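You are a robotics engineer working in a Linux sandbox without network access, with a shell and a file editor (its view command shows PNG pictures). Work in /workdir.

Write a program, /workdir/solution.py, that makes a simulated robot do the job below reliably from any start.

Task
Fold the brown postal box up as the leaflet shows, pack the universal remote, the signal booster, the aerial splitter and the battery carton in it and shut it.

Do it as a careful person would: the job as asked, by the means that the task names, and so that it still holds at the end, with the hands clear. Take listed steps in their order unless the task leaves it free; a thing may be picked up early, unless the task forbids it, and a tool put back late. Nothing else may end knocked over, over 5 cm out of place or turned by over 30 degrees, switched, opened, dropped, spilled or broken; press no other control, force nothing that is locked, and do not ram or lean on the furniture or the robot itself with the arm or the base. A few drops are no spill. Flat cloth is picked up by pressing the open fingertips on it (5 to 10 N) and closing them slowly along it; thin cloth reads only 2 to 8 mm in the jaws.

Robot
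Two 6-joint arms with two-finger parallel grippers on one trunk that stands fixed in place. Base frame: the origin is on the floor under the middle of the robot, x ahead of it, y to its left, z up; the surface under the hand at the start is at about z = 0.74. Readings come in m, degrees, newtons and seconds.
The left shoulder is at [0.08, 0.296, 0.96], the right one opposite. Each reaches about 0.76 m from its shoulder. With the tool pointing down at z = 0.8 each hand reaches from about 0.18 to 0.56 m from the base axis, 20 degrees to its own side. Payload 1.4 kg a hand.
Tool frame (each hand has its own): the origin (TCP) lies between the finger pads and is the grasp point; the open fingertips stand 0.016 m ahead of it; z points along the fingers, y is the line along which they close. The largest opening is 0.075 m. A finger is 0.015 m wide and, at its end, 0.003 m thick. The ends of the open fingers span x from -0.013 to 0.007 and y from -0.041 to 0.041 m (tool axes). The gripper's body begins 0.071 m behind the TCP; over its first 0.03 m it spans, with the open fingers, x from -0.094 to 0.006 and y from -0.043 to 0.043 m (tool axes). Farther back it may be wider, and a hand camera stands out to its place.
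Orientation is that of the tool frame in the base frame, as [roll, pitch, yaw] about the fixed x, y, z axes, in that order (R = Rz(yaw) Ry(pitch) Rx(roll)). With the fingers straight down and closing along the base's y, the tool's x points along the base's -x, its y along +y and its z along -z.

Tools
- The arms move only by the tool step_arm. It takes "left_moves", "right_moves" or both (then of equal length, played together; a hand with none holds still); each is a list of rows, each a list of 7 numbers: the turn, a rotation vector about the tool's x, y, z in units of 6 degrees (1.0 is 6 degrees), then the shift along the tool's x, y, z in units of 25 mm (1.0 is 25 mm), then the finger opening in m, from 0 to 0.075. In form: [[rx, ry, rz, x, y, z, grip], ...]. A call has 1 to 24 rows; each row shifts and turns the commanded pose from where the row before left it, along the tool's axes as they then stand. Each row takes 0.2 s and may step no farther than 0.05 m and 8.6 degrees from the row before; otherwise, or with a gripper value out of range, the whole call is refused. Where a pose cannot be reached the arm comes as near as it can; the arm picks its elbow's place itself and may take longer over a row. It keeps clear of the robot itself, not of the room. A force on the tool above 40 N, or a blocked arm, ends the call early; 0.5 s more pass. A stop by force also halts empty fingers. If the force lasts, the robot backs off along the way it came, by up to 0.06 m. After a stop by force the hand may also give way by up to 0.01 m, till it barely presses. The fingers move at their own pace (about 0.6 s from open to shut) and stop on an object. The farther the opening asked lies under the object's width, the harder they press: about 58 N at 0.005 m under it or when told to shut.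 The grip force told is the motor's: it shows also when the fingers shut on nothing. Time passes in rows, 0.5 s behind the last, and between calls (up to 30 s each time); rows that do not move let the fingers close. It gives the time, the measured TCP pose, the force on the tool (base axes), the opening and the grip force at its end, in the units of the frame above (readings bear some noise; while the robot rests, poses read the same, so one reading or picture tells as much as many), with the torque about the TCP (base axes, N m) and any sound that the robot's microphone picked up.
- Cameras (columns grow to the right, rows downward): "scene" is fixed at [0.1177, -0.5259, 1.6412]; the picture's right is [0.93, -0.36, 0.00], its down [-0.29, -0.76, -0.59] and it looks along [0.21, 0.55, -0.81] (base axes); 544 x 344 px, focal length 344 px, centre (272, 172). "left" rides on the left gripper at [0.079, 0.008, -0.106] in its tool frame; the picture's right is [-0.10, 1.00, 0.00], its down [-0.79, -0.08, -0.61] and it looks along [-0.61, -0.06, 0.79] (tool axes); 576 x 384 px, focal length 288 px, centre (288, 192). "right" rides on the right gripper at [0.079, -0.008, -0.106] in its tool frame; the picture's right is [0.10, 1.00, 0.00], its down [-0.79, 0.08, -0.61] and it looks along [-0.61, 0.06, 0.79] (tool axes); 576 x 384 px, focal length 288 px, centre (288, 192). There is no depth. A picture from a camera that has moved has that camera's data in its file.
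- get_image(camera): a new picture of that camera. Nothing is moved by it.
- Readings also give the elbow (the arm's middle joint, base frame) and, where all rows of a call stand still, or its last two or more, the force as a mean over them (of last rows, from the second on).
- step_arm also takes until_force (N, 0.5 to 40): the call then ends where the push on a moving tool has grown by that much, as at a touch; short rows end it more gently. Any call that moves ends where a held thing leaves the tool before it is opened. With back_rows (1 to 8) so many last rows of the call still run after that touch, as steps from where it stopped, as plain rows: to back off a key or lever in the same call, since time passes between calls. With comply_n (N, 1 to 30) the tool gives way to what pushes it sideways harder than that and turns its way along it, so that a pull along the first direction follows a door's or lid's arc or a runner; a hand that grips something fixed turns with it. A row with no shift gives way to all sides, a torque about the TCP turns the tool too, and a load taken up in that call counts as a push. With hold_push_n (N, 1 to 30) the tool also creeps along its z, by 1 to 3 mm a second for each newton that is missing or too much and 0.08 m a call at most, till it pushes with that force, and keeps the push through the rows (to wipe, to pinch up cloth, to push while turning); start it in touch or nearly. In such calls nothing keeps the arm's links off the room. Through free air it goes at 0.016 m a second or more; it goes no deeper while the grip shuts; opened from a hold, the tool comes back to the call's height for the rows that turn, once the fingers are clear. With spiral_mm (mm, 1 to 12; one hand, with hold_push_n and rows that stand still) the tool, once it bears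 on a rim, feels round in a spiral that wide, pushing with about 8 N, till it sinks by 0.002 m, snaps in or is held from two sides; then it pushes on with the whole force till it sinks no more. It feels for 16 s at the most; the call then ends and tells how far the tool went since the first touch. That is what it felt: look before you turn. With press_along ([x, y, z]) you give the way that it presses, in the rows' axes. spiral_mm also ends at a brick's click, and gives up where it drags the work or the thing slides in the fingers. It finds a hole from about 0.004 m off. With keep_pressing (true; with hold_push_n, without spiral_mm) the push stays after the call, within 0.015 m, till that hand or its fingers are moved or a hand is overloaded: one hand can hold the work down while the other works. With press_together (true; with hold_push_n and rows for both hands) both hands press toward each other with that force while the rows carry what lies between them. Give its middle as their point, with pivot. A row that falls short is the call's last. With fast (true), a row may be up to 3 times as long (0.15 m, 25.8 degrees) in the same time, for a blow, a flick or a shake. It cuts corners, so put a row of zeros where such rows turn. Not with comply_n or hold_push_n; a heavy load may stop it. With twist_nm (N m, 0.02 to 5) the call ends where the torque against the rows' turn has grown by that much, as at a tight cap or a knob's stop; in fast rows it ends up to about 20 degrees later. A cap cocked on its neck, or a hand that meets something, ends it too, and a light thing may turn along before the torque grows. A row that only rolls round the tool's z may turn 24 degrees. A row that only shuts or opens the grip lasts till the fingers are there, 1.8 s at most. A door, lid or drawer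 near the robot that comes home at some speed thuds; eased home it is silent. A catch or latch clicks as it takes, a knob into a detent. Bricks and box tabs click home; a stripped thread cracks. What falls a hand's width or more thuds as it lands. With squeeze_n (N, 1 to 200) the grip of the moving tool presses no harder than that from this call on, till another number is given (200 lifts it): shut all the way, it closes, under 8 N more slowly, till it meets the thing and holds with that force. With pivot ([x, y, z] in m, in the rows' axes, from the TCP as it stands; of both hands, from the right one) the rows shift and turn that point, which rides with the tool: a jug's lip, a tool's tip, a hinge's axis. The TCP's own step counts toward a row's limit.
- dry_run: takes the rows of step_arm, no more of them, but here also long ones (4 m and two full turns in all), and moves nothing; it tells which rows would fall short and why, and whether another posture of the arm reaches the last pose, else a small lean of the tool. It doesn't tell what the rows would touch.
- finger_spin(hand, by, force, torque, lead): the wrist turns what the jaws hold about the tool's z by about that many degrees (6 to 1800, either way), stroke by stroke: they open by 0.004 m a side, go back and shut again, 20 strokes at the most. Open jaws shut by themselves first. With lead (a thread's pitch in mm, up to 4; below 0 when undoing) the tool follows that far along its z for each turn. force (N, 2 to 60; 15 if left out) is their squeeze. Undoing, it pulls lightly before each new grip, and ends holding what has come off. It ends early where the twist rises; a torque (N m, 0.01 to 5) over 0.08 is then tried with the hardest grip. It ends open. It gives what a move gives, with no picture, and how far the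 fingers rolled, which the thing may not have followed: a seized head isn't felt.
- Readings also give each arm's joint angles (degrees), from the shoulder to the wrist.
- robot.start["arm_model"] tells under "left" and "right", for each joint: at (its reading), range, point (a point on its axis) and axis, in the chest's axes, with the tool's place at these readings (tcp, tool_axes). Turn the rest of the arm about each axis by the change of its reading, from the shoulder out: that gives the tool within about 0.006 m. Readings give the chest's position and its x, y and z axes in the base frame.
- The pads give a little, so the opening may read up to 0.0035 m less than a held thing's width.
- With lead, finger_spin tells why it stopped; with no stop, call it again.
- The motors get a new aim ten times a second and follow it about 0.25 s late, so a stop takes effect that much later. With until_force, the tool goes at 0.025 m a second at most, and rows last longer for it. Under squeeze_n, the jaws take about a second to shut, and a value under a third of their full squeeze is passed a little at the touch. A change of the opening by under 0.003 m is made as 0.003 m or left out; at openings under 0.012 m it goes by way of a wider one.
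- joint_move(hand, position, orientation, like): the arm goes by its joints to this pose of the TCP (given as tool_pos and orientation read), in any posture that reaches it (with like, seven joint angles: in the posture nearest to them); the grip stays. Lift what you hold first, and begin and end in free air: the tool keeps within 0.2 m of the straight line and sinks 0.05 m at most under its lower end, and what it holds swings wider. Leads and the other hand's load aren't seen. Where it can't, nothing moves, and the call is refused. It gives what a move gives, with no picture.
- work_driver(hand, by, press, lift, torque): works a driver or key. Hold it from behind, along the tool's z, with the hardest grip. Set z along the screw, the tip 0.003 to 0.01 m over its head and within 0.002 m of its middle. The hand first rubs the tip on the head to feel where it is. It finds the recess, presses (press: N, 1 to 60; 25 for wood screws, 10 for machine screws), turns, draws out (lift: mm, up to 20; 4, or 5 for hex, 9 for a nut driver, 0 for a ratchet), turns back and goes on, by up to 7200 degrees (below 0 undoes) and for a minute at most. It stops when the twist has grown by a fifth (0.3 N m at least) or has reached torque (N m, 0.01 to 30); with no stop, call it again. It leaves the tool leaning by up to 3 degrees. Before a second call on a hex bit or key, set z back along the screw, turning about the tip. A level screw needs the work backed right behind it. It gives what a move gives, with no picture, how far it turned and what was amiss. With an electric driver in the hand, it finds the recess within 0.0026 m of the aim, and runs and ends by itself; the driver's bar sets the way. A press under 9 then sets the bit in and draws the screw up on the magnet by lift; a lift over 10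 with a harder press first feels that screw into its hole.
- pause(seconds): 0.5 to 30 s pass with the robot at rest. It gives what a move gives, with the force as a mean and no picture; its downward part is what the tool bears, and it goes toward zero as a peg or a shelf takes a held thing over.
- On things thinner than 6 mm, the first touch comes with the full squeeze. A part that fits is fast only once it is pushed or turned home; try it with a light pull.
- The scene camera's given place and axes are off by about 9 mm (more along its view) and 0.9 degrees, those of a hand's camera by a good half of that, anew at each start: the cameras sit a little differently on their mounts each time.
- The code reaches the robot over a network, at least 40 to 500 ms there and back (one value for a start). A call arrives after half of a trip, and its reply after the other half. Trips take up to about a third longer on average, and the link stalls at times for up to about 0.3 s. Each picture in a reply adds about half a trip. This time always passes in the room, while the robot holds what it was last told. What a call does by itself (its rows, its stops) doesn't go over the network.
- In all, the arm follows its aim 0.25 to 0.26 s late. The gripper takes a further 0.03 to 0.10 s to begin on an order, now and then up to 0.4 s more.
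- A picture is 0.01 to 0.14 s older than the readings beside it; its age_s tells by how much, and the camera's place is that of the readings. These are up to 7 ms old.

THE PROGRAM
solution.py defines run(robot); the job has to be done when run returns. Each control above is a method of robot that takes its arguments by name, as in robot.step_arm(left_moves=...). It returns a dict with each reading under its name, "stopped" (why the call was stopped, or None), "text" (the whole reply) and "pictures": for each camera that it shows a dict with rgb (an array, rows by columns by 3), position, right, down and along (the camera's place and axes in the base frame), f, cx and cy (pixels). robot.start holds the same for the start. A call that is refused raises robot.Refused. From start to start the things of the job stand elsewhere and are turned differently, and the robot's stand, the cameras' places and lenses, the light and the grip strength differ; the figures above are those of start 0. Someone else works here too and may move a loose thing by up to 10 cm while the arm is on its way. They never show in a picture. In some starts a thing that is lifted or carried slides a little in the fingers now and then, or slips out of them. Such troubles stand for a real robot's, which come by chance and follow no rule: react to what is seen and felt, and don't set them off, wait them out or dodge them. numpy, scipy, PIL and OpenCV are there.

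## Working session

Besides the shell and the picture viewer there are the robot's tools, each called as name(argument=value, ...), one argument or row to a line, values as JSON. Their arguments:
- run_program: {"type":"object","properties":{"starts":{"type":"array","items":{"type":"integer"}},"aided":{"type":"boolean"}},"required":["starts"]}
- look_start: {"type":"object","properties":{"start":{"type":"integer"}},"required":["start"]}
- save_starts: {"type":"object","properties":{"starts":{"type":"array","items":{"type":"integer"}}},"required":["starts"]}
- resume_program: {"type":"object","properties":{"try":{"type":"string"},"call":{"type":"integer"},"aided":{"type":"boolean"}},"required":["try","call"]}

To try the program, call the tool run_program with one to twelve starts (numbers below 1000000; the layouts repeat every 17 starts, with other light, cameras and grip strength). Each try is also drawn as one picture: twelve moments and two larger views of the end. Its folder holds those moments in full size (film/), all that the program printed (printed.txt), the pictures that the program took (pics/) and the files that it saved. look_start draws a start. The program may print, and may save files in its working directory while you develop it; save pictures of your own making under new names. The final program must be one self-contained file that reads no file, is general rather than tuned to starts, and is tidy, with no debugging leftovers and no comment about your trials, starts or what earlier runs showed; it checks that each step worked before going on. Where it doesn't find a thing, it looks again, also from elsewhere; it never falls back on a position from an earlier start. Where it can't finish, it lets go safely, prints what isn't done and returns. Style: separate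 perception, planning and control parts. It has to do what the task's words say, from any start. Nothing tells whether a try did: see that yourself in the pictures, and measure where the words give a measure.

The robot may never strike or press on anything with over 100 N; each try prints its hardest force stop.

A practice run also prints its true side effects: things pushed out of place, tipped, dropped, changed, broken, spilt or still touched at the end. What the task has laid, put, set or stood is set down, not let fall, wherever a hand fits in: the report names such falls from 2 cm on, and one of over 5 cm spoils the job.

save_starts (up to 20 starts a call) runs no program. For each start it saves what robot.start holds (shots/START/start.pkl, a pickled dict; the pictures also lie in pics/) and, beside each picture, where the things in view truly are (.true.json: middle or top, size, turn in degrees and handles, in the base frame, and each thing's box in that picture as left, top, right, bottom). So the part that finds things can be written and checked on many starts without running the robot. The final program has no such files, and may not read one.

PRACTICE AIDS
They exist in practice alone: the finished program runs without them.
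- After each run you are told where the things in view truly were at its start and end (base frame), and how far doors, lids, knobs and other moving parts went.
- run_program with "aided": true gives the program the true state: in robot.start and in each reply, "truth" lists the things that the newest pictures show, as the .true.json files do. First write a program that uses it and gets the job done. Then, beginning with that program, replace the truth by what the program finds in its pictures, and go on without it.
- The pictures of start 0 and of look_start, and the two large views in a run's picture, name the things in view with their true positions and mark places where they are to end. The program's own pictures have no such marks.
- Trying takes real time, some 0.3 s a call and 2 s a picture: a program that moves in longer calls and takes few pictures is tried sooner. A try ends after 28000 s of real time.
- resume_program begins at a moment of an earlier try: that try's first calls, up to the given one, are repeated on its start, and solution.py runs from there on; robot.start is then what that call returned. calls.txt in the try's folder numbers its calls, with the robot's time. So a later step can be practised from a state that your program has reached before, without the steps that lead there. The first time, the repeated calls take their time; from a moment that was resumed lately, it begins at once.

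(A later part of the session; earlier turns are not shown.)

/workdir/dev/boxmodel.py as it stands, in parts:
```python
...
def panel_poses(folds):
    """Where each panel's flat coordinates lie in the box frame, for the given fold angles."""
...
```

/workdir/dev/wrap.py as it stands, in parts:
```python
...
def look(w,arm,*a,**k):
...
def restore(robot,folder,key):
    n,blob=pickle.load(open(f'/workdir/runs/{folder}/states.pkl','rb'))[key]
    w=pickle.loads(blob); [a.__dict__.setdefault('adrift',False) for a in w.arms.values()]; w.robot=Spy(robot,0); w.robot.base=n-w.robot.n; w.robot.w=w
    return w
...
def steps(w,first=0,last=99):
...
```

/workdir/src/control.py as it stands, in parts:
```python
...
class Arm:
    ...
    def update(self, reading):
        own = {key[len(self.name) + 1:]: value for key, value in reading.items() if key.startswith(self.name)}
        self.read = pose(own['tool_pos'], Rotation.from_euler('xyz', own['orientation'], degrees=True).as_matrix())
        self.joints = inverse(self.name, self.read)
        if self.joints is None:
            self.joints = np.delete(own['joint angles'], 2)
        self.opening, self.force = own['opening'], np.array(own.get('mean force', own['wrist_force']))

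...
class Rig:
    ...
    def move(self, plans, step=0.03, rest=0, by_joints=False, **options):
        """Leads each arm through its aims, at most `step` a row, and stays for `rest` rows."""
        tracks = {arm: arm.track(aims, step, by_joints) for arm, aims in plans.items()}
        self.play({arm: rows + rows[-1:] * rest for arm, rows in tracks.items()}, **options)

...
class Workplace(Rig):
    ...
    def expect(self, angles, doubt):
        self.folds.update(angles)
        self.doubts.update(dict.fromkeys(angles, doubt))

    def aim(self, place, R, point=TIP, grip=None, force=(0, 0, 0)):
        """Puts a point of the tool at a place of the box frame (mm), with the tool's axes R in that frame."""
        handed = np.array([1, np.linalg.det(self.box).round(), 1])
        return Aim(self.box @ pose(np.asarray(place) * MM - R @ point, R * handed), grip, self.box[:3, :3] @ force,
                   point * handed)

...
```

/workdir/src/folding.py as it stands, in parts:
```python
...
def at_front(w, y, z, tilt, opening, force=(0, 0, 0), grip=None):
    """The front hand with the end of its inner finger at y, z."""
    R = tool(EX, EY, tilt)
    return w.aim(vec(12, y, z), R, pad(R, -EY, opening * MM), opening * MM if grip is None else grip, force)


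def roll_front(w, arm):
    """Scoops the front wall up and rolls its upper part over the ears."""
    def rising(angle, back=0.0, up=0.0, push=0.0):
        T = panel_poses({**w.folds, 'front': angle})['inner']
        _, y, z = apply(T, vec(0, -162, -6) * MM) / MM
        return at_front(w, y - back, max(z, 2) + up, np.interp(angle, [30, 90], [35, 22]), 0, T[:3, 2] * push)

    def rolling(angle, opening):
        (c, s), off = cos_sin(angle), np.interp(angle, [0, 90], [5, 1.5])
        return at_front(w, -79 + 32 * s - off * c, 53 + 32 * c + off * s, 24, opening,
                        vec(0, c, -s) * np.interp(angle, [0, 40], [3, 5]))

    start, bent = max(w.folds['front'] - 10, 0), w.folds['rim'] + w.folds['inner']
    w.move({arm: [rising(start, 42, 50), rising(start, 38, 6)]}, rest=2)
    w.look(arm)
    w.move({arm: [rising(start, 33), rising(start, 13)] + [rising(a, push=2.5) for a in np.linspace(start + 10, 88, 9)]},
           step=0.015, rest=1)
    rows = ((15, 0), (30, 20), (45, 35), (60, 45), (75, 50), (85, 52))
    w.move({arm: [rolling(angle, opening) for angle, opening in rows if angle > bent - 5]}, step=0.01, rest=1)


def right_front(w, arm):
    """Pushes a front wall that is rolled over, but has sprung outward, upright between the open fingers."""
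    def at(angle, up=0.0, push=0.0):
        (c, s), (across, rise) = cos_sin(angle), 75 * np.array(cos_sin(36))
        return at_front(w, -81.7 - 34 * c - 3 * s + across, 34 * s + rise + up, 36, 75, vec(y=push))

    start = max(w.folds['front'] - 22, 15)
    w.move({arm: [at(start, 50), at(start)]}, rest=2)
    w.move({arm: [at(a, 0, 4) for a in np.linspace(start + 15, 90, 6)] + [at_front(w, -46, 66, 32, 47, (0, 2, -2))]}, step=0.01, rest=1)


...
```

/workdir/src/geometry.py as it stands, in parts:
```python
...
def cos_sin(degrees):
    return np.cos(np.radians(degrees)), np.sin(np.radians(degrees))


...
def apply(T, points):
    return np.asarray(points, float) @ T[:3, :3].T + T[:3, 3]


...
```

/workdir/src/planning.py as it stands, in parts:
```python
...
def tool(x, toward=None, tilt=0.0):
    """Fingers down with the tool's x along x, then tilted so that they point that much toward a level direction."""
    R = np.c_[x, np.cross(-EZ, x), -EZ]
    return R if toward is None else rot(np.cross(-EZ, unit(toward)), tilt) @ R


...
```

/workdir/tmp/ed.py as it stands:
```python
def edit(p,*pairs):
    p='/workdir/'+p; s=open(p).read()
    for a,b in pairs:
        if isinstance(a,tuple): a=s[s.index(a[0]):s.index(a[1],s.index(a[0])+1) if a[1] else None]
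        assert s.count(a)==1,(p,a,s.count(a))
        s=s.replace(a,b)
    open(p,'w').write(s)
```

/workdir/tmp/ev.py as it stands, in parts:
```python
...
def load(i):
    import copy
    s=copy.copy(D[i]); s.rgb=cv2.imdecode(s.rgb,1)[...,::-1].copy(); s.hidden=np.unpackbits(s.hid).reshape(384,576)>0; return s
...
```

```bash
cd /workdir; cat dev/wrap.py; cat dev/full.py; cat tmp/lg; cat tmp/ed.py; ls runs | tail -20; grep -n "TROUBLE\|^STEP\|CLICK" runs/063_start41/log.txt | cut -c1-200
```

```text
"""Development wrapper: logs truth against what the program measures, saves states for resuming."""
import sys; sys.path.insert(0,'/workdir/src')
import pickle, traceback, time
from job import *
import control, job
np.set_printoptions(precision=1,suppress=True,linewidth=200)
NAMES={'inner wall':'inner','wall top':'rim','lid flap':'flap','front wall':'front','lid':'lid','back wall':'back'}
LOG=open('log.txt','w'); SHOTS=[]; STATES={}; TRACE={}; TRACE_KEYS=[]
def log(*a): print(*a,file=LOG,flush=True)
class Spy:
    def __init__(s,robot,base): s.r=robot; s.base=base; s.start=robot.start; s.Refused=robot.Refused; s.truth={}; s.w=None; s.t=0; s.fresh={}; s.fmax=0
    @property
    def n(s): return s.r._n-1+s.base
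    def __getattr__(s,k):
        f=getattr(s.r,k)
        def call(**kw):
            w=s.w
            if w is not None and s.t:
                pass
            r=f(**kw); s.t=r.get('time',s.t)
            if r.get('truth'): s.fresh={t['name']:t for t in r['truth']}; s.truth.update(s.fresh)
            if k=='joint_move': log(f'  [{s.n}] ANCHOR',kw['hand'],(np.array(r[kw['hand']+'_tool_pos'])-kw['position'])*1000)
            if k=='step_arm':
                who=[x.name for x in traceback.extract_stack()[:-1] if 'src/' in x.filename and x.name not in('play','move','travel','<lambda>','run_there')][-2:]
                txt=''
                for h in SIDE:
                    if h+'_moves' in kw: txt+=' %s p%s F%s o%.1f'%(h[0],(np.array(r[h+'_tool_pos'])-[0,0,.74])*1000,np.array(r[h+'_wrist_force']).round(),r[h+'_opening']*1000)+(' G%.0f'%r[h+'_grasp_force'] if r[h+'_opening']>.001 and r[h+'_grasp_force']>2 else '')
                if 'click' in r['text']: txt+=' CLICK*%d'%r['text'].count('click')
                if TRACE and any(k_ in '/'.join(who) for k_ in TRACE):
                    cam=TRACE[[k_ for k_ in TRACE if k_ in '/'.join(who)][0]]
                    q=s.r.get_image(camera=cam); s.fresh={t['name']:t for t in q['truth']}; s.truth.update(s.fresh)
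                    txt+=' >> '+fs(true_folds(w),TRACE_KEYS or None)
                    sh=Shot(cam,q['pictures'][cam]); sh.n=s.n; SHOTS.append(sh)
                log(f'  [{s.n}] t{s.t:.0f}','/'.join(who),len(kw.get('left_moves') or kw['right_moves']),txt,r['stopped'] or '',r.get('sound') or '', re.search(r'.*out of reach.*',r['text']).group(0)[:300] if 'out of reach' in r['text'] else '')
            return r
        return call
def true_folds(w,fresh=True):
    T=w.robot.fresh if fresh else w.robot.truth; out={}; far='left' if np.linalg.det(w.box)>0 else 'right'
    for k,t in T.items():
        if 'now' not in t: continue
        k=k.replace('brown postal box ',''); a,_,b=k.partition(' ')
        out[(b.replace('lid ','')+('-' if a==far else '+')) if a in('left','right') else NAMES.get(k,k)]=t['now']
    return out
def true_box(w):
    t=w.robot.truth.get('brown postal box')
    return t and box_frame(*t['centre'][:2],t['yaw']+90)
def fs(d,keys=None): return ' '.join('%s=%.0f'%(k.replace('front ','f').replace('back ','b'),v) for k,v in d.items() if abs(v)>1 and (keys is None or k in keys))
_look=Workplace.look
def look(w,arm,*a,**k):
    before=(w.box,dict(w.folds),dict(w.doubts))
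    try: return _look(w,arm,*a,**k)
    finally:
        f=w.fit; tb=true_box(w); txt=''
        if tb is not None and hasattr(w,'gauge'):
            e=inv(w.gauge@tb)@w.box; txt='boxerr %s %.1f'%(e[:2,3]/MM,heading(e[:,0]))
        tf=true_folds(w); bad={k:w.folds[k] for k in tf if abs(tf[k]-w.folds[k])>5}
        log(f'  [{w.robot.n}] LOOK {arm.name[0]} sup {f.support} ag {f.against} shift',arm.shift/MM,'dbox',(inv(before[0])@w.box)[:2,3]/MM,txt,'| true',fs(tf),'| off',{k:round(v) for k,v in bad.items()})
        SHOTS[-1].ctx=before; SHOTS[-1].args=(a,k); SHOTS[-1].tf=tf
Workplace.look=look
_shoot=Rig.shoot
def shoot(w,arm):
    s=_shoot(w,arm); s.cam0=s.camera; s.n=w.robot.n; s.truth=w.robot.fresh; SHOTS.append(s); return s
Rig.shoot=shoot
import handling
_sight=handling.sight
def sight(w,arm,name,*a):
    s=_sight(w,arm,name,*a); t=w.robot.truth.get(name)
    txt='none' if s is None else 'q%.1f ov%.2f sh%.2f moved %s'%(s.quality,s.overlap,s.share,(s.place[:2,3]-w.places[name][:2,3])/MM)
    if s is not None and t: txt+=' err %s'%((s.place[:3,3]-apply(w.gauge,t['centre']))[:2]/MM)
    log(f'  [{w.robot.n}] SIGHT {arm.name[0]} {name}',txt); return s
handling.sight=sight
def save(w,key):
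    r=w.robot; w.robot=None; f=getattr(w,'fit',None); w.fit=None
    STATES[key]=(r.n,pickle.dumps(w)); w.robot=r; w.fit=f
    pickle.dump(STATES,open('states.pkl','wb'))
def restore(robot,folder,key):
    n,blob=pickle.load(open(f'/workdir/runs/{folder}/states.pkl','rb'))[key]
    w=pickle.loads(blob); [a.__dict__.setdefault('adrift',False) for a in w.arms.values()]; w.robot=Spy(robot,0); w.robot.base=n-w.robot.n; w.robot.w=w
    return w
def fresh(robot):
    w=Workplace(Spy(robot,0)); w.robot.w=w; return w
def report(w,tag):
    tb=true_box(w); txt=''
    if tb is not None and w.box is not None:
        if not hasattr(w,'gauge'): w.gauge=w.box@inv(tb)
        txt='box(%.0f,%.0f,%.0f) '%(*w.box[:2,3]/MM,heading(w.box[:,1]))+fs(true_folds(w,False))
        for n in w.packed:
            t=w.robot.truth[n]; txt+=' %s%s/%.0f'%(n[-4:],apply(inv(tb),t['centre'])/MM,wrap(t['yaw']-heading(tb[:,0]),90))
    log(f'== [{w.robot.n}] t{w.robot.t:.0f} {tag}:',txt)
    return txt
def dump():
    for s in SHOTS:
        s.__dict__.pop('card_and_background',None)
        if s.rgb.ndim==3: s.rgb=cv2.imencode('.jpg',s.rgb[...,::-1],[cv2.IMWRITE_JPEG_QUALITY,97,cv2.IMWRITE_JPEG_SAMPLING_FACTOR,cv2.IMWRITE_JPEG_SAMPLING_FACTOR_444])[1].ravel()
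    pickle.dump(SHOTS,open('shots.pkl','wb'))
def _print(*a):
    e=sys.exc_info()[1]
    where=[(x.name,x.lineno) for x in traceback.extract_tb(e.__traceback__)[2:-1]] if e else ''
    log('TROUBLE',*a,where); NOTES.append('[%d] %s'%(W[0].robot.n,str(a[0])[:110]))
job.print=_print; NOTES=[]; W=[None]
def steps(w,first=0,last=99):
    k=first; W[0]=w; txt=''
    try:
        for k,step in list(enumerate(STEPS))[first:last+1]:
            save(w,k); ok=carry_out(w,*step); txt=report(w,f'{k} {step[0]}')
            if not ok: print('FAILED',k,NOTES); return
        save(w,k+1); print('OK',k,NOTES,fs(true_folds(w,False)))
    except Exception as e:
        print('CRASH',k,repr(e),NOTES,[(x.name,x.lineno) for x in traceback.extract_tb(e.__traceback__)[1:]]); traceback.print_exc(file=LOG)
    finally: dump()
def adopt(robot,folder,key,call):
    """State of step `key`, but the robot is at a later call (hands in free air)."""
    w=restore(robot,folder,key); w.robot.base=call-(w.robot.n-w.robot.base); W[0]=w
    for a in w.arms.values():
        a.update(robot.start); a.commanded=a.read; a.grip=a.opening if a.opening>.001 else 0; w.anchor(a)
    return w
import sys; sys.path.insert(0,'/workdir/dev')
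from wrap import *
def run(robot):
    steps(fresh(robot))
#!/bin/bash
# lg run from to [pattern]
awk -v a=$2 -v b=$3 '{if(match($0,/\[[0-9]+\]/)){n=substr($0,RSTART+1,RLENGTH-2)+0}; if(n>=a&&n<=b)print}' /workdir/runs/$1/log.txt | grep -E "${4:-.}" | sed -E 's/\. / /g; s/\.\]/]/g; s/ +/ /g; s/\[ /[/g; s/ \]/]/g; s/boxerr/be/; s/back ear/bear/g; s/front ear/fear/g' | cut -c1-${W:-150}
def edit(p,*pairs):
    p='/workdir/'+p; s=open(p).read()
    for a,b in pairs:
        if isinstance(a,tuple): a=s[s.index(a[0]):s.index(a[1],s.index(a[0])+1) if a[1] else None]
        assert s.count(a)==1,(p,a,s.count(a))
        s=s.replace(a,b)
    open(p,'w').write(s)
055_start13
056_start13
057_start13
058_start13
059_start13
060_start13
061_start20
061_start21
061_start23
061_start24
061_start25
061_start26
063_start27
063_start29
063_start31
063_start32
063_start33
063_start41
063_start42
063_start43
229:TROUBLE folding and locking the front wall: the tabs of the front wall are not home []
293:TROUBLE folding and locking the front wall: the tabs of the front wall are not home []
354:TROUBLE folding and locking the front wall: the tabs of the front wall are not home []
418:TROUBLE folding and locking the front wall: the tabs of the front wall are not home []
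```

```bash
cd /workdir; grep -n "^==" runs/063_start41/log.txt | cut -c1-220; W=200 tmp/lg 063_start41 180 235
```

```text
24:== [42] t78 0 looking the table over: box(469,-48,-89) 
76:== [93] t192 1 raising the far side: box(332,48,-90) side-=91 fear-=-39 bear-=-39
110:== [126] t262 2 raising the near side: box(388,4,-89) bear+=-38 fear+=-38 side+=90 side-=90 fear-=-39 bear-=-39
149:== [164] t350 3 folding the ears in: box(392,8,-89) bear+=91 fear+=90 side+=79 side-=83 fear-=93 bear-=94
164:== [178] t379 4 squaring the sides: box(392,6,-89) bear+=91 fear+=90 side+=91 side-=92 fear-=92 bear-=94
421:== [430] t921 5 folding and locking the front wall: box(396,6,-90) bear+=90 fear+=90 inner=74 side+=91 rim=34 front=51 side-=92 fear-=91 bear-=93
 [180] t385 fold_front/lift_edge 4 l p[373.1 150.5 91.5] F[-4 2 0] o74.9 
 [181] t387 fold_front/lift_edge 4 l p[369.6 155.6 32.6] F[0 1 2] o74.9 
 [182] LOOK l sup 85 ag 0 shift [0 -0.6 0.9] dbox [-0.5 -0.6] be [-0.7 1.4] 0.3 | true fear+=90 fear-=92 bear+=91 bear-=94 | off {}
 [183] t389 fold_front/lift_edge 3 l p[369.9 157.2 25.7] F[-0 -0 2] o74.9 
 [184] LOOK l sup 86 ag 0 shift [0.1 -0.4 0.6] dbox [0 -0.2] be [-0.6 1.2] 0.3 | true fear+=90 fear-=92 bear+=91 bear-=94 | off {}
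 [185] t393 fold_front/lift_edge 9 l p[365.2 162.3 13.4] F[-0 -9 29] o74.1 
 [186] t397 fold_front/lift_edge 14 l p[367.3 140.7 32.7] F[0 0 29] o61.6 G6 
 [187] t400 fold_front/lift_edge 10 l p[370.3 117.3 53] F[-4 3 1] o74.9 
 [188] LOOK l sup 66 ag 8 shift [-0.3 -0.6 1.2] dbox [-0.7 -1.1] be [-0.3 -0.9] 0.2 | true rim=4 fear+=90 inner=11 fear-=91 bear+=90 side+=91 bear-=93 | off {}
 [189] t404 carry_out/fold_front 9 l p[373.7 207.1 57.9] F[3 0 -2] o0.0 
 [190] t406 fold_front/__enter__ 4 r p[369.2 -15.2 89.5] F[-3 -2 1] o0.0 
 [191] t408 fold_front/__enter__ 3 r p[372.2 -14.9 25.8] F[-1 0 2] o0.0 
 [192] t411 fold_front/__enter__ 9 r p[370.9 -15.4 13] F[-1 1 21] o0.0 
 [193] t413 fold_front/roll_front 5 l p[377.4 217.6 23.5] F[-0 1 0] o0.0 
 [194] LOOK l sup 82 ag 2 shift [0.5 0.6 0.7] dbox [0.6 3.3] be [0.3 2.4] -0.1 | true inner=11 bear+=90 rim=4 side+=91 bear-=93 fear+=90 side-=92 fear-=91 | off {}
 [195] t417 fold_front/roll_front 14 l p[379.6 89.8 100.1] F[-4 2 1] o0.0 
 [196] t421 fold_front/roll_front 11 l p[380.3 76.6 63.4] F[-0 -1 5] o53.0 
 [197] t423 fold_front/tuck_front 5 l p[379.1 74.3 48.7] F[-3 2 5] o39.0 
 [198] t426 fold_front/tuck_front 8 l p[378 71.7 26.6] F[-4 2 3] o36.1 
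 [199] t428 fold_front/tuck_front 5 l p[378.1 77.9 25.6] F[2 -1 -0] o23.1 stopped in row 4 (left hand): the held thing left the tool; the commanded pose is now the measured one 
 [200] t429 fold_front/tuck_front 2 l p[378.3 78.3 24.5] F[5 -3 -0] o22.6 G5 r p[368.7 -16.3 11.9] F[2 -2 24] o0.0 
 [201] t432 fold_front/lock_front 8 l p[378 85.1 23.4] F[-1 0 -4] o8.3 G59 
 [202] t434 lock_front/let_go 4 l p[378.1 82.7 24.8] F[1 -0 -3] o16.1 G2 
 [203] t435 lock_front/let_go 1 l p[378.1 82.7 24.8] F[0 -1 -3] o16.1 G2 
 [204] t436 fold_front/lock_front 2 l p[378.5 83.3 30.7] F[3 -2 -4] o16.1 
 [205] t440 fold_front/lock_front 8 l p[378.2 85.3 30.7] F[3 -2 -0] o10.4 G9 
 [206] t443 fold_front/lock_front 11 l p[376.9 86.8 26] F[1 -0 24] o8.6 G26 
 [207] t444 fold_front/lock_front 2 l p[378 85.3 29.1] F[-2 1 3] o8.6 G26 
 [208] t446 lock_front/let_go 4 l p[378.1 83 29.7] F[-4 2 3] o16.9 
 [209] t447 lock_front/let_go 1 l p[378.1 83 29.7] F[-4 2 3] o16.9 
 [210] t450 fold_front/lock_front 6 l p[378.1 85.5 29.5] F[3 -2 4] o8.3 G47 
 [211] t452 lock_front/let_go 4 l p[378.2 82.5 28.5] F[2 -1 2] o17.4 
 [212] t453 lock_front/let_go 1 l p[378.2 82.5 28.4] F[2 -2 2] o17.4 
 [213] t455 fold_front/lock_front 2 l p[377.7 82.7 30.5] F[-0 -0 -4] o16.9 
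 [214] t458 fold_front/lock_front 8 l p[377.3 84.9 30.6] F[3 -1 1] o8.6 G23 
 [215] t461 fold_front/lock_front 12 l p[376.4 88.8 25] F[0 -0 27] o8.6 G23 
 [216] t463 fold_front/lock_front 2 l p[377.9 85.5 28.6] F[-5 3 2] o8.6 G22 
 [217] t465 lock_front/let_go 4 l p[378.3 83 28.7] F[-2 1 2] o16.9 
 [218] t466 lock_front/let_go 1 l p[378.3 83 28.7] F[-2 1 2] o16.9 
 [219] t468 fold_front/lock_front 6 l p[377.6 85.5 28.5] F[-3 1 1] o8.3 G60 
 [220] t470 lock_front/let_go 4 l p[378.3 82.9 28.3] F[-3 1 2] o17.4 
 [221] t472 lock_front/let_go 1 l p[378.3 82.9 28.3] F[-2 1 2] o17.4 
 [222] t474 fold_front/lock_front 2 l p[378.2 83.3 32.7] F[-2 1 0] o17.4 
 [223] t477 fold_front/lock_front 8 l p[377.7 85.5 32.9] F[-1 0 -0] o8.3 G35 
 [224] t480 fold_front/lock_front 13 l p[374.2 88.7 24.6] F[2 -1 31] o8.3 G36 
 [225] t482 fold_front/lock_front 2 l p[377.4 85.7 31.3] F[3 -2 10] o8.3 G36 
 [226] t484 lock_front/let_go 4 l p[377.2 83.2 29.3] F[-4 2 2] o17.2 
 [227] t485 lock_front/let_go 1 l p[377.2 83.2 29.3] F[-3 2 2] o17.2 
 [228] t488 fold_front/lock_front 7 l p[377 86.4 85.3] F[0 -0 -2] o23.1 
 [229] t490 fold_front/lock_front 8 l p[374.3 81.8 83.8] F[3 -2 -1] o0.0 
 [230] t494 fold_front/lock_front 14 l p[372.5 83.7 65] F[1 1 25] o0.0 
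 [231] t496 fold_front/lock_front 3 l p[374.8 78.7 86.5] F[-1 0 -2] o0.0 
 [232] t497 lock_front/rise 1 l p[375.3 76.4 107.8] F[0 -0 -2] o0.0 
 [233] t499 fold_front/__exit__ 5 r p[371.5 -17.3 19.4] F[3 2 -2] o0.0 
 [234] t501 fold_front/__exit__ 4 r p[374.2 -37.2 108.1] F[2 1 -1] o0.0 
 [235] t502 stand_by/rise 1 r p[372.5 -37.7 107.6] F[-3 -1 0] o0.0 
```

```bash
cd /workdir; for r in runs/061_* runs/063_*; do echo $r; awk '/== .* 4 squaring/{f=1} /== .* 5 folding/{f=0} f' $r/log.txt | grep -A1 "lift_edge" | grep LOOK | sed -E 's/.*true(.*)\| off.*/\1/' | grep -oE "(front|rim|inner)=[-0-9]+" | tr '\n' ' '; echo; done; cat src/models.py | sed -n 1,90p
```

```text
runs/061_start20
rim=4 inner=10 
runs/061_start21
rim=4 inner=9 
runs/061_start23
rim=5 inner=9 
runs/061_start24

runs/061_start25

runs/061_start26
rim=6 inner=6 
runs/063_start27
rim=6 inner=8 
runs/063_start29
rim=5 inner=9 
runs/063_start31
rim=10 inner=3 
runs/063_start32
rim=5 inner=6 
runs/063_start33

runs/063_start41
rim=4 inner=11 
runs/063_start42
rim=7 inner=7 
runs/063_start43
rim=6 inner=9 
from geometry import *

# ======================================================================================================================
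# Models of the arms, the box and the things to pack
# ======================================================================================================================

TABLE = 0.74
SIDE = {'left': 1.0, 'right': -1.0}
UPPER_ARM, FOREARM, FOREARM_BEND, WRIST, HAND, HAND_OFFSET = 0.264, 0.2523, 13.76, 0.074, 0.167, 0.044
JOINT_LIMITS = np.array([[-148, 173], [-88, 118], [FOREARM_BEND + 15, 175], [-88, 88], [2, 178], [-118, 118]])
JOINT_STIFFNESS = np.array([300, 300, 300, 15, 15, 6.0])    # N m per radian
JOINT_GIVE = np.array([0, 1.2, 2.0, 5.0, 7.0, 8.0])         # degrees per m of the hand's lever
HAND_MASS_CENTRE = vec(-0.025, 0, -0.11)
OPEN = 0.075
TIP = vec(z=0.016)                                          # the end of the shut fingers in the tool frame


def shoulder(hand):
    return vec(0.06, 0.3 * SIDE[hand], 0.96)


def forward(hand, q):
    """The tool's pose for six joint angles."""
    s = SIDE[hand]
    base = rot(EZ, -s * q[0])
    wrist = base @ rot(EY, q[1] + q[2] + q[3])
    R = wrist @ rot(EX, -s * (q[4] - 90)) @ rot(EZ, -s * q[5])
    arm = 0.02 * EX + UPPER_ARM * rot(EY, q[1])[:, 2] + FOREARM * rot(EY, q[1] + q[2] - FOREARM_BEND)[:, 2]
    return pose(shoulder(hand) + base @ arm + WRIST * wrist[:, 2] + HAND * R[:, 2] + HAND_OFFSET * R[:, 0], R)


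def inverse(hand, T):
    """The elbow-up joint angles for a tool pose, or None where it is too far."""
    s, R = SIDE[hand], T[:3, :3]
    knuckle = T[:3, 3] - HAND * R[:, 2] - HAND_OFFSET * R[:, 0] - shoulder(hand)
    local = rot(EZ, -heading(knuckle)) @ R
    sideways = -np.degrees(np.arcsin(np.clip(local[1, 2], -1, 1)))
    pitch = np.degrees(np.arctan2(local[0, 2], local[2, 2])) % 360
    roll = heading(((rot(EY, pitch) @ rot(EX, sideways)).T @ local)[:, 0])
    up, out = knuckle[2] - WRIST * cos_sin(pitch)[0], np.hypot(*knuckle[:2]) - 0.02 - WRIST * cos_sin(pitch)[1]
    cosine = (out ** 2 + up ** 2 - UPPER_ARM ** 2 - FOREARM ** 2) / (2 * UPPER_ARM * FOREARM)
    if abs(cosine) > 1:
        return None
    bend = np.degrees(np.arccos(cosine))
    lean = heading((up, out)) - heading((UPPER_ARM + FOREARM * cosine, FOREARM * cos_sin(bend)[1]))
    elbow = bend + FOREARM_BEND
    return np.array([-s * heading(knuckle), lean, elbow, pitch - lean - elbow, 90 - s * sideways, -s * roll])


def joint_margin(hand, T):
    """How many degrees the joints stay from their limits at this pose."""
    q = inverse(hand, T)
    return -99.0 if q is None else min((q - JOINT_LIMITS[:, 0]).min(), (JOINT_LIMITS[:, 1] - q).min())


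def jacobian(hand, q):
    T = forward(hand, q)
    moved = [forward(hand, q + 1e-3 * e) for e in np.eye(6)]
    return np.array([np.r_[U[:3, 3] - T[:3, 3], np.radians(log_rot(U[:3, :3] @ T[:3, :3].T))]
                     for U in moved]).T / np.radians(1e-3)


def sag(hand, q):
    """By how many degrees the hand's weight bends each joint beyond its reading."""
    return JOINT_GIVE * (jacobian(hand, q).T @ np.r_[-EZ, np.cross(forward(hand, q)[:3, :3] @ HAND_MASS_CENTRE, -EZ)])


# The box frame has its origin under the middle of the floor, y toward the lid and x toward the robot, so it is
# left-handed where the lid lies to the robot's left. Places in it are given in mm. Panels marked + are the near ones.
CARD = 3.0


def blank_panels():
    """name: (parent, a point of its crease, the crease's axis, outline) on the flat blank, in m."""
    def both(half):
        return half + [(-x, y) for x, y in reversed(half)]

    panels = {
        'floor': (None, (0, 0), EX, both([(103, -81.7), (103, 81.6)])),
        'front': ('floor', (0, -81.7), -EX, both([(103, -130.7), (103, -81.7)])),
        'rim': ('front', (0, -130.7), -EX, both([(99, -137.5), (99, -130.7)])),
        'inner': ('rim', (0, -137.5), -EX,
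                  both([(39, -185.3), (41, -188.3), (71, -188.3), (73, -185.3), (96.1, -185.3), (98.9, -137.5)])),
        'back': ('floor', (0, 81.6), EX, both([(103, 81.6), (103, 130.6)])),
        'lid': ('back', (0, 130.6), EX, both([(96.8, 130.6), (96.8, 283.5)])),
        'flap': ('lid', (0, 283.5), EX, both([(92.7, 283.5), (80.8, 325)])),
    }
    for s, tag in ((1, '+'), (-1, '-')):
        for name, parent, (x, y), axis, outline in (
                ('side', 'floor', (101.5, 0), -s * EY, [(101.5, -78.3), (150.8, -78.3), (150.8, 78.3), (101.5, 78.3)]),
```

```bash
cd /workdir; sed -n 90,146p src/models.py; cat src/handling.py; for r in runs/048_* runs/054_*; do echo -n "$r "; awk '/== .* 4 squaring/{f=1} /== .* 5 folding/{f=0} f' $r/log.txt | grep -A1 "lift_edge" | grep LOOK | sed -E 's/.*true(.*)\| off.*/\1/' | grep -oE "(front|rim|inner)=[-0-9]+" | tr '\n' ' '; grep -E "== .* 5 folding" $r/log.txt | grep -oE "(front|rim|inner)=[-0-9]+" | tr '\n' ' '; echo; done
```

```text
                ('side', 'floor', (101.5, 0), -s * EY, [(101.5, -78.3), (150.8, -78.3), (150.8, 78.3), (101.5, 78.3)]),
                ('front ear', 'side' + tag, (0, -78.3), -EX,
                 [(104, -139), (138.6, -139), (148.8, -118.7), (148.8, -78.3), (104, -78.3)]),
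                ('back ear', 'side' + tag, (0, 78.3), EX,
                 [(104, 78.3), (149, 78.3), (149, 114.6), (138.9, 134.8), (104, 134.7)]),
                ('wing', 'lid', (96.8, 0), -s * EY,
                 [(96.8, 136), (112.6, 142.6), (125.5, 157.7), (138.4, 181.7), (138.4, 261.5), (96.8, 278.2)])):
            panels[name + tag] = (parent, (s * x, y), axis, [(s * u, v) for u, v in outline][::s])
    return {name: (parent, vec(*crease, CARD / 2) * MM, axis, np.array(outline) * MM)
            for name, (parent, crease, axis, outline) in panels.items()}


PANELS = blank_panels()
FLAT = dict.fromkeys(PANELS, 0.0)


def named(panel, s):
    return panel + ('+' if s > 0 else '-')


def panel_poses(folds):
    """Where each panel's flat coordinates lie in the box frame, for the given fold angles."""
    poses = {}
    for name, (parent, crease, axis, _) in PANELS.items():
        R = rot(axis, folds[name])
        poses[name] = poses[parent] @ pose(crease - R @ crease, R) if parent else np.eye(4)
    return poses


def box_frame(x, y, lid_heading):
    """The box frame for the middle of the floor and the direction in which the lid lies."""
    toward_lid = rot(EZ, lid_heading)[:, 0]
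    across = np.cross(toward_lid, EZ)
    return pose([x, y, TABLE], np.c_[across if across[0] < 0 else -across, toward_lid, EZ])


def block(x, y, low, high):
    return np.array([(i * x / 2, j * y / 2, z) for i in (-1, 1) for j in (-1, 1) for z in (low, high)]) * MM


def lying(x, y, yaw, level=TABLE):
    return pose([x, y, level], rot(EZ, yaw))


class Thing:
    """A thing to pack. The jaws close along its y; `seen` is the part that has its colour, `slot` its place in the box."""

    def __init__(self, size, seen, squeeze, slot, nudge):
        self.size, self.seen, self.squeeze, self.slot, self.nudge = vec(*size) * MM, block(*seen), squeeze, slot, nudge


THINGS = {
    'universal remote': Thing((140, 41, 19), (135, 40, 0, 18), 25, (0, -31), 0),
    'battery carton': Thing((31, 54, 16), (31, 54, 0, 16), 8, (18.5, 29), 0),
    'signal booster': Thing((92, 46, 22), (74, 46, 0, 22), 25, (-43, 29), -6),
    'aerial splitter': Thing((46, 48, 17), (20, 40, 16.5, 17), 25, (61, 29), 6),
}
from surveying import *

# ======================================================================================================================
# Steps: moving and packing the things
# ======================================================================================================================

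CARRY = 0.068
TRIES = 8


def nearest_arm(w, place):
    return w.arms['left' if place[1, 3] > 0 else 'right']


def sight(w, arm, name):
    """A sighting of a thing from where the hand is, turned the way round in which it was last known, or None."""
    seen = find_thing(w.shoot(arm), name, arm.hidden, TABLE + CARD * MM * on_card(w, w.places[name]))
    if seen is None or seen.quality < 1.5:
        return None
    if seen.place[:, 0] @ w.places[name][:, 0] < 0:
        seen.place = seen.place @ pose(vec(), rot(EZ, 180))
    return seen


def locate(w, name):
    """Looks at a thing from close by, searching for it if it is not where it was."""
    for height, turn in ((0.13, 0), (0.17, 25), (0.13, -25), (0.2, 0)):
        if name not in w.places:
            search(w, [name])
        arm = nearest_arm(w, w.places[name])
        stand_by(w, w.other(arm))
        w.rise(arm)
        reach(w, arm, Aim(viewpoint(arm, w.places[name], height, turn), OPEN), rest=3)
        seen = sight(w, arm, name)
        if seen is None:
            del w.places[name]
            continue
        w.places[name] = seen.place
        if seen.overlap > (0.8 if seen.quality > 10 else 0.6) and seen.share > 0.6:
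            return
    if name not in w.places:
        raise Trouble(f'cannot see the {name} from close by')


def let_go(w, arm, opening):
    """Opens the jaws under the gentle squeeze, and only then lifts that limit."""
    w.carrying = None
    w.play({arm: [(arm.commanded, opening)] * 4})
    w.play({arm: [(arm.commanded, opening)]}, squeeze_n=200)


def pick_up(w, name, grasp):
    """Returns whether the thing was where it had been seen and is now held."""
    arm, thing, place = grasp.arm, THINGS[name], w.places[name]
    stand_by(w, w.other(arm))
    reach(w, arm, Aim(grasp.at(place, 0.09), OPEN))
    w.move({arm: Aim(grasp.at(place, 0.045))}, rest=3)
    seen = sight(w, arm, name)
    if seen is None:
        return False
    if gap(seen.place, place)[0] > 0.015 or gap(seen.place, place)[1] > 12:
        w.places[name] = seen.place
        return False
    if seen.share > 0.7 and seen.overlap > 0.85:
        place = seen.place
    w.move({arm: [Aim(grasp.at(place, 0.03), grasp.opening), Aim(grasp.at(place))]}, step=0.01, rest=2)
    w.move({arm: Aim(grasp.at(place), 0)}, rest=3, squeeze_n=thing.squeeze)
    if not -0.006 < arm.opening - thing.size[1] < 0.004:
        let_go(w, arm, grasp.opening)
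        return False
    w.carrying, w.grasp, w.places[name] = name, grasp, place
    w.move({arm: Aim(grasp.at(place, 0.015))}, step=0.01)
    grasp.askew = 0
    return True


def holds(w):
    return w.grasp.arm.opening > THINGS[w.carrying].size[1] - 0.007


def carry(w, arm, goal, height):
    """Carries the held thing at a height to above a tool pose, straight in and out where that is far off."""
    start = arm.pose()
    way = [start, drawn_in(arm, start), drawn_in(arm, goal), goal] if gap(start, goal)[0] > 0.15 else [start, goal]
    w.move({arm: [Aim(shifted(T, vec(z=goal[2, 3] + height - T[2, 3]))) for T in way]}, step=0.035, rest=2)
    if not holds(w):
        raise Trouble(f'the {w.carrying} slipped out of the fingers')


def set_down(w, goal):
    """Carries the held thing to a place on the table and leaves it there."""
    name, grasp, arm = w.carrying, w.grasp, w.grasp.arm
    carry(w, arm, grasp.at(goal), 0.035 if w.folds == FLAT else CARRY)
    w.move({arm: Aim(grasp.at(goal, -0.001))}, step=0.01, rest=2)
    let_go(w, arm, THINGS[name].size[1] + 0.016)
    w.places[name] = goal
    w.move({arm: Aim(grasp.at(goal, CARRY))})


def fetch(w, name):
    """Draws a thing that is beyond any grasp nearer with a shut finger."""
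    arm = nearest_arm(w, w.places[name])
    plan = plan_fetch(w, arm, name)
    if plan is None:
        raise Trouble(f'the {name} is out of reach')
    T, out, push = plan
    reach(w, arm, Aim(shifted(T, vec(z=0.045)), 0))
    w.move({arm: [Aim(T), Aim(T, force=-push * EZ)]}, step=0.008, rest=2)
    w.move({arm: [Aim(shifted(T, -d * out), force=-push * (EZ + 0.4 * out)) for d in np.arange(0.01, 0.145, 0.01)]}, rest=1)
    w.move({arm: [Aim(shifted(T, vec(z=z) - d * out)) for d, z in ((0.14, 0), (0.135, 0.02), (0.135, 0.1))]})
    w.places[name] = shifted(w.places[name], -0.11 * out)


def set_aside(w, name, zone):
    """Moves a thing to a free place outside the zone, from which it can be packed."""
    for _ in range(TRIES):
        locate(w, name)
        grasp = plan_grasp(w, name)
        if grasp is None:
            fetch(w, name)
            continue
        goal = parking_place(w, name, grasp, zone)
        if goal is None:
            raise Trouble(f'there is no room to put the {name} aside')
        if pick_up(w, name, grasp):
            set_down(w, goal)
            return
    raise Trouble(f'cannot take hold of the {name}')


def put_in_box(w, name, grasp):
    arm, thing = grasp.arm, THINGS[name]

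    def at(aside, height):
        return grasp.at(slot(w, name, grasp.turn, aside), height)

    carry(w, arm, at(thing.nudge, 0), CARRY)
    w.look(arm)
    way = ((thing.nudge, CARRY), (thing.nudge, 0.004), (-thing.nudge / 2, 0.002), (0, -0.001))
    w.move({arm: [Aim(at(*row)) for row in way]}, step=0.01, rest=2)
    let_go(w, arm, thing.size[1] + 0.005)
    w.places[name] = slot(w, name, grasp.turn)
    w.move({arm: [Aim(at(0, 0.03)), Aim(at(0, 0.06))]}, step=0.012)
    w.move({arm: Aim(at(0, 0.1), OPEN)}, rest=2)
    seen = sight(w, arm, name)
    if seen is None or not in_box(w, name, seen.place):
        raise Trouble(f'the {name} is not seen to lie in the box')
    w.places[name] = seen.place
    w.packed.append(name)


def pack(w, name):
    for _ in range(TRIES):
        locate(w, name)
        if in_box(w, name, w.places[name]):
            w.packed.append(name)
            return
        grasp = plan_grasp(w, name, packing_tilts(w, name))
        if grasp is None and plan_grasp(w, name) is None:
            fetch(w, name)
        elif grasp is None:
            set_aside(w, name, work_zone(w.box))
        elif pick_up(w, name, grasp):
            put_in_box(w, name, grasp)
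            return
    raise Trouble(f'cannot take hold of the {name}')
runs/048_start1 rim=5 inner=9 inner=88 rim=91 front=89 
runs/048_start10 rim=4 inner=9 inner=89 rim=90 front=89 
runs/048_start2 rim=6 inner=6 inner=88 rim=91 front=89 
runs/048_start3 rim=4 inner=9 inner=89 front=89 rim=90 
runs/048_start4 rim=6 inner=8 inner=65 rim=53 front=39 
runs/048_start5 rim=5 inner=8 front=89 rim=92 inner=87 
runs/048_start7 rim=6 inner=7 inner=69 rim=31 front=44 
runs/048_start9 rim=4 inner=10 inner=64 rim=51 front=52 
runs/054_start11 rim=9 inner=98 rim=81 front=90 
runs/054_start12 rim=4 inner=10 inner=127 rim=41 front=90 
runs/054_start13 inner=13 inner=83 rim=18 front=12 
runs/054_start14 rim=10 inner=104 rim=70 front=90 
runs/054_start15 rim=11 rim=70 front=90 inner=108 
runs/054_start16 rim=12 inner=-1 inner=105 rim=70 front=90 
runs/054_start6 rim=6 inner=6 inner=65 rim=43 front=52 
runs/054_start8 rim=10 inner=2 inner=66 rim=48 front=52 
```

```bash
cd /workdir
python - <<'E'
import sys; sys.path.insert(0,'tmp')
from ed import edit
edit('src/folding.py',
(('def roll_front(w, arm):','def right_front'), '''def scoop_front(w, arm):
    """Gets a fingertip under the front wall's free end and raises the wall. Returns the way back."""
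    def rising(angle, back=0.0, up=0.0, push=0.0):
        T = panel_poses({**w.folds, 'front': angle})['inner']
        _, y, z = apply(T, vec(0, -162, -6) * MM) / MM
        return at_front(w, y - back, max(z, 2) + up, np.interp(angle, [30, 90], [35, 22]), 0, T[:3, 2] * push)

    start = max(w.folds['front'] - 10, 0)
    w.move({arm: [rising(start, 42, 50), rising(start, 38, 6)]}, rest=2)
    w.look(arm)
    w.move({arm: [rising(start, 33), rising(start, 13)] + [rising(a, push=2.5) for a in np.linspace(start + 10, 88, 9)]},
           step=0.015, rest=1)
    return [rising(70), rising(50), rising(32, 10), rising(32, 15, 60)]


def crease_rim(w, arm):
    """Takes the inner wall and the rim between the pads and turns them together, so that the rim's own crease gives."""
    def at(rim, back=0.0, grip=0.0):
        poses = panel_poses({**w.folds, 'front': 47, 'rim': rim})
        return w.aim(apply(poses['rim'], vec(12, -132.5 - back, 1.5) * MM) / MM, tool(EX, EY, 43 - rim), grip=grip,
                     force=-poses['front'][:3, 2] * np.interp(rim, [10, 40], [0, 3]))

    w.move({arm: at(10, 72, 0.05)}, rest=2)
    w.expect({'front': 47}, 6)
    w.look(arm)
    w.move({arm: [at(10, 10, 0.05), at(10, 0, 0.03), at(10, 0, 0.016)]}, step=0.015, rest=1)
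    w.move({arm: at(10)}, rest=3)
    w.move({arm: [at(rim) for rim in np.linspace(16, 64, 9)]}, rest=3)
    w.move({arm: [at(45), at(30), at(30, 0, 0.04)]}, rest=2)
    w.move({arm: at(30, 75, 0.04)})
    w.expect({'front': 47, 'rim': 28, 'inner': 6}, 6)


def roll_front(w, arm):
    """Raises the front wall and rolls its upper part over the ears."""
    def rolling(angle, opening):
        (c, s), off = cos_sin(angle), np.interp(angle, [0, 90], [5, 1.5])
        return at_front(w, -79 + 32 * s - off * c, 53 + 32 * c + off * s, 24, opening,
                        vec(0, c, -s) * np.interp(angle, [0, 40], [3, 5]))

    if w.folds['rim'] < 20:
        w.move({arm: scoop_front(w, arm)})
        crease_rim(w, arm)
    scoop_front(w, arm)
    bent = w.folds['rim'] + w.folds['inner']
    rows = ((15, 0), (30, 20), (45, 35), (60, 45), (75, 50), (85, 52))
    w.move({arm: [rolling(angle, opening) for angle, opening in rows if angle > bent - 5]}, step=0.01, rest=1)


'''))
E
python -c "
import pickle;s=pickle.load(open('runs/063_start41/states.pkl','rb'));print({k:v[0] for k,v in s.items()})"
cat > solution.py <<'E'
import sys; sys.path.insert(0,'/workdir/dev')
from wrap import *
def run(robot):
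    job.ATTEMPTS=1
    TRACE.update({'lock_front':'right','crease_rim':'right','roll_front':'right','tuck_front':'right'}); TRACE_KEYS.extend(['front','rim','inner'])
    steps(restore(robot,'063_start41',5),5,5)
E
```

```text
{0: 0, 1: 42, 2: 93, 3: 126, 4: 164, 5: 178}
```

resume_program(
  try="063_start41",
  call=178,
  aided=true,
)

```text
start 41: the program ran to its end; ended at 488 s after 61 calls; force stops 0; side effects: none; picture: runs/064_start41/film.png
truly, at the start (base frame, m): brown postal box middle [0.467, -0.047, 0.741], turned -179.0 degrees; universal remote middle [0.653, 0.247, 0.749], turned -47.0 degrees; brown postal box inside top [0.467, -0.048, 0.743], turned -179.0 degrees; signal booster middle [0.535, -0.536, 0.751], turned 4.0 degrees; aerial splitter middle [0.481, -0.442, 0.748], turned 26.0 degrees; battery carton middle [0.398, 0.268, 0.748], turned 91.0 degrees; brown postal box right front ear middle [0.339, 0.059, 0.741], turned to -0.0 degrees (shut 90.0, open 0.0); brown postal box right lid wing middle [0.354, -0.259, 0.741], turned to 0.0 degrees (shut 90.0, open 0.0); brown postal box right back ear middle [0.342, -0.154, 0.741], turned to 0.0 degrees (shut 90.0, open 0.0); brown postal box right side middle [0.34, -0.048, 0.741], turned to 0.0 degrees (shut 90.0, open 0.0); brown postal box wall top middle [0.465, 0.087, 0.741], turned to -0.0 degrees (shut 90.0, open 0.0); brown postal box front wall middle [0.465, 0.06, 0.741], turned to -0.0 degrees (shut 90.0, open 0.0); brown postal box inner wall middle [0.464, 0.115, 0.741], turned to -0.0 degrees (shut 90.0, open 0.0); brown postal box lid middle [0.47, -0.254, 0.741], turned to 0.0 degrees (shut 90.0, open 0.0); brown postal box back wall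 middle [0.468, -0.153, 0.741], turned to -0.0 degrees (shut 90.0, open 0.0); brown postal box lid flap middle [0.471, -0.35, 0.741], turned to 0.0 degrees (shut 90.0, open 0.0)
truly, at the end (base frame, m): brown postal box middle [0.389, -0.024, 0.742], turned -180.0 degrees; universal remote middle [0.653, 0.247, 0.749], turned -47.0 degrees; brown postal box inside top [0.389, -0.026, 0.743], turned -180.0 degrees; signal booster middle [0.535, -0.536, 0.751], turned 4.0 degrees; aerial splitter middle [0.481, -0.442, 0.748], turned 26.0 degrees; battery carton middle [0.398, 0.268, 0.748], turned 91.0 degrees; brown postal box lid flap middle [0.389, -0.328, 0.742], turned to 0.0 degrees (shut 90.0, open 0.0); brown postal box right lid wing middle [0.273, -0.235, 0.742], turned to 0.1 degrees (shut 90.0, open 0.0); brown postal box lid middle [0.389, -0.231, 0.741], turned to 0.0 degrees (shut 90.0, open 0.0); brown postal box inner wall middle [0.389, 0.1, 0.807], turned to 12.4 degrees (shut 90.0, open 0.0); brown postal box right back ear middle [0.316, -0.102, 0.766], turned to 90.3 degrees (shut 90.0, open 0.0); brown postal box back wall middle [0.389, -0.13, 0.742], turned to -0.0 degrees (shut 90.0, open 0.0); brown postal box left lid wing middle [0.505, -0.234, 0.742], turned to 0.1 degrees (shut 90.0, open 0.0); brown postal box wall top middle [0.389, 0.093, 0.78], turned to 17.5 degrees (shut 90.0, open 0.0); brown postal box right front ear middle [0.317, 0.054, 0.766], turned to 90.0 degrees (shut 90.0, open 0.0); brown postal box front wall middle [0.389, 0.074, 0.759], turned to 46.7 degrees (shut 90.0, open 0.0)
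truly, parts that move: brown postal box right front ear turns from 90 (shut) to 0 (open) degrees: -0 at the start, -72.2 to 162.8 on the way, 90 at the end; brown postal box right lid wing turns from 90 (shut) to 0 (open) degrees: 0 at the start, 0 to 0.1 on the way, 0.1 at the end; brown postal box right back ear turns from 90 (shut) to 0 (open) degrees: 0 at the start, -72.1 to 162.5 on the way, 90.3 at the end; brown postal box right side turns from 90 (shut) to 0 (open) degrees: 0 at the start, 0 to 159 on the way, 90.7 at the end; brown postal box wall top turns from 90 (shut) to 0 (open) degrees: -0 at the start, -0 to 56.3 on the way, 17.5 at the end; brown postal box front wall turns from 90 (shut) to 0 (open) degrees: -0 at the start, -0.1 to 88.4 on the way, 46.7 at the end; brown postal box inner wall turns from 90 (shut) to 0 (open) degrees: -0 at the start, -0 to 34.1 on the way, 12.4 at the end; brown postal box lid turns from 90 (shut) to 0 (open) degrees: 0 at the start, 0 to 0 on the way, 0 at the end
FAILED 5 ['[229] folding and locking the front wall: the double wall is not between the fingers']
```

```bash
cd /workdir; W=210 tmp/lg 064_start41 186 240
```

```text
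 [186] t397 fold_front/lift_edge 14 l p[367.5 139.6 33] F[1 0 29] o63.4 G5 
 [187] t400 fold_front/lift_edge 10 l p[370.1 116.5 53.4] F[-4 3 1] o74.6 
 [188] LOOK l sup 63 ag 6 shift [-0.1 -0.7 1.3] dbox [-0.5 -1.2] be [-0.9 0.5] 0.2 | true rim=4 fear+=90 inner=12 fear-=92 bear+=90 side+=91 bear-=93 | off {}
 [189] t404 carry_out/fold_front 9 l p[373.5 206.3 58.2] F[3 1 -0] o0.0 
 [190] t405 fold_front/__enter__ 4 r p[368.5 -15.7 90] F[-3 -1 1] o0.0 
 [191] t407 fold_front/__enter__ 3 r p[371.3 -14.8 25.5] F[0 -1 1] o0.0 
 [192] t410 fold_front/__enter__ 9 r p[370.4 -16.1 13.2] F[-2 -1 22] o0.0 
 [194] t412 roll_front/scoop_front 5 l p[378.3 217.4 23.8] F[-0 1 2] o0.0 >> inner=12 rim=4 
 [195] LOOK l sup 83 ag 1 shift [0.4 0.2 1] dbox [0.4 2.2] be [-0.5 2.7] -0.1 | true inner=12 bear+=90 rim=4 side+=91 bear-=93 fear+=90 side-=92 fear-=92 | off {}
 [197] t417 roll_front/scoop_front 14 l p[379.7 91.5 99.7] F[-3 4 1] o0.0 >> inner=24 rim=12 front=80 
 [199] t421 fold_front/roll_front 8 l p[382.8 178.1 115] F[1 -1 -2] o0.0 >> inner=16 rim=6 front=40 
 [201] t423 roll_front/crease_rim 3 l p[378.4 166.2 114.1] F[2 0 -1] o49.9 >> inner=16 rim=6 front=40 
 [202] LOOK l sup 177 ag 3 shift [0.2 -0.3 0.8] dbox [2 -0.3] be [2.4 1.4] -0.0 | true inner=16 bear+=90 side+=91 rim=6 bear-=93 front=40 fear+=90 side-=92 fear-=92 | off {'rim': 0}
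 [204] t428 roll_front/crease_rim 8 l p[375.4 130.1 54] F[0 0 1] o15.9 >> inner=15 rim=6 front=42 
 [206] t431 roll_front/crease_rim 4 l p[375.5 130.6 53.4] F[2 0 2] o2.3 G60 >> inner=6 rim=5 front=48 
 [208] t435 roll_front/crease_rim 12 l p[373.7 116.4 56.3] F[-2 2 4] o2.3 G60 >> inner=8 rim=56 front=48 
 [210] t438 roll_front/crease_rim 8 l p[374.2 130.6 52.4] F[5 -1 -1] o40.3 >> inner=11 rim=28 front=39 
 [212] t441 roll_front/crease_rim 3 l p[379.6 145.1 122.6] F[1 -2 -1] o40.3 >> inner=11 rim=28 front=39 
 [214] t444 roll_front/scoop_front 7 l p[375.2 191.9 78.7] F[-2 -0 2] o0.0 >> inner=11 rim=28 front=39 
 [215] LOOK l sup 117 ag 1 shift [0.2 -0.8 1] dbox [0.3 -1.7] be [1.7 -0.3] -0.2 | true inner=11 bear+=90 rim=28 side+=91 front=39 bear-=93 fear+=90 side-=92 fear-=92 | off {}
 [217] t450 roll_front/scoop_front 15 l p[378.6 84.7 97.8] F[-4 3 1] o0.0 >> inner=18 rim=37 front=75 
 [219] t454 fold_front/roll_front 8 l p[375.6 109.8 53.8] F[-2 11 7] o53.6 G3 >> inner=15 rim=42 front=29 
 [221] t457 fold_front/tuck_front 5 l p[374.1 90.4 44.9] F[-4 4 2] o39.3 >> rim=29 front=62 inner=16 
 [223] t460 fold_front/tuck_front 8 l p[375.6 85.7 29.8] F[-3 6 10] o37.2 G5 >> front=71 rim=38 inner=22 
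 [225] t464 fold_front/tuck_front 5 l p[376 100.4 31.8] F[-2 1 6] o21.1 G11 >> front=64 rim=35 inner=26 stopped in row 5 (left hand): the held thing left the tool; the commanded pose is now the measured one 
 [227] t466 fold_front/tuck_front 1 l p[375.1 99.5 30.7] F[4 4 13] o20.8 G9 r p[369.8 -16.6 13.2] F[-0 -2 20] o0.0 >> front=64 rim=35 inner=26 
 [229] t469 fold_front/lock_front 8 l p[375.8 91.7 38.4] F[-4 1 28] o3.4 G17 >> rim=3 front=88 inner=7 
TROUBLE folding and locking the front wall: the double wall is not between the fingers [('fold_front', 373)]
 [230] t472 free_hands/withdraw 3 l p[375.1 99.7 33.7] F[2 4 18] o16.4 G16 r p[369.9 -16.6 13.2] F[1 -2 19] o0.0 
 [231] t474 free_hands/withdraw 6 l p[373.7 92 54.6] F[3 -1 -0] o15.3 r p[368.2 -38.3 20.2] F[0 -0 -0] o0.0 stopped in row 3 (left hand): the held thing left the tool; the commanded pose is now the measured one
 [232] t476 free_hands/withdraw 4 l p[374.1 95.6 80.8] F[1 -1 -3] o15.3 r p[375.2 -45.5 52.8] F[3 1 -2] o0.0 
 [233] t478 free_hands/rise 4 l p[373.3 95 156.5] F[0 -1 -2] o15.3 r p[378.5 -44.5 157.4] F[0 1 -2] o0.0 
 [234] t479 stand_by/rise 1 l p[372.8 94.7 156] F[2 -1 1] o15.3 
 [235] t482 stand_by/reach 8 l p[288.9 348.2 200.6] F[3 0 2] o15.3 
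 [236] ANCHOR left [-1.2 -0.1 -0.6]
 [237] t484 stand_by/rise 1 r p[377.4 -45 158.5] F[-3 -1 -2] o0.0 
 [238] t487 stand_by/reach 8 r p[294.2 -346.6 200.6] F[2 -0 1] o0.0 
 [239] ANCHOR right [1.2 1 0.1]
== [239] t488 5 folding and locking the front wall: box(390,7,-90) fear+=90 front=47 fear-=92 side+=91 rim=18 bear+=90 inner=12 side-=91 bear-=93
```

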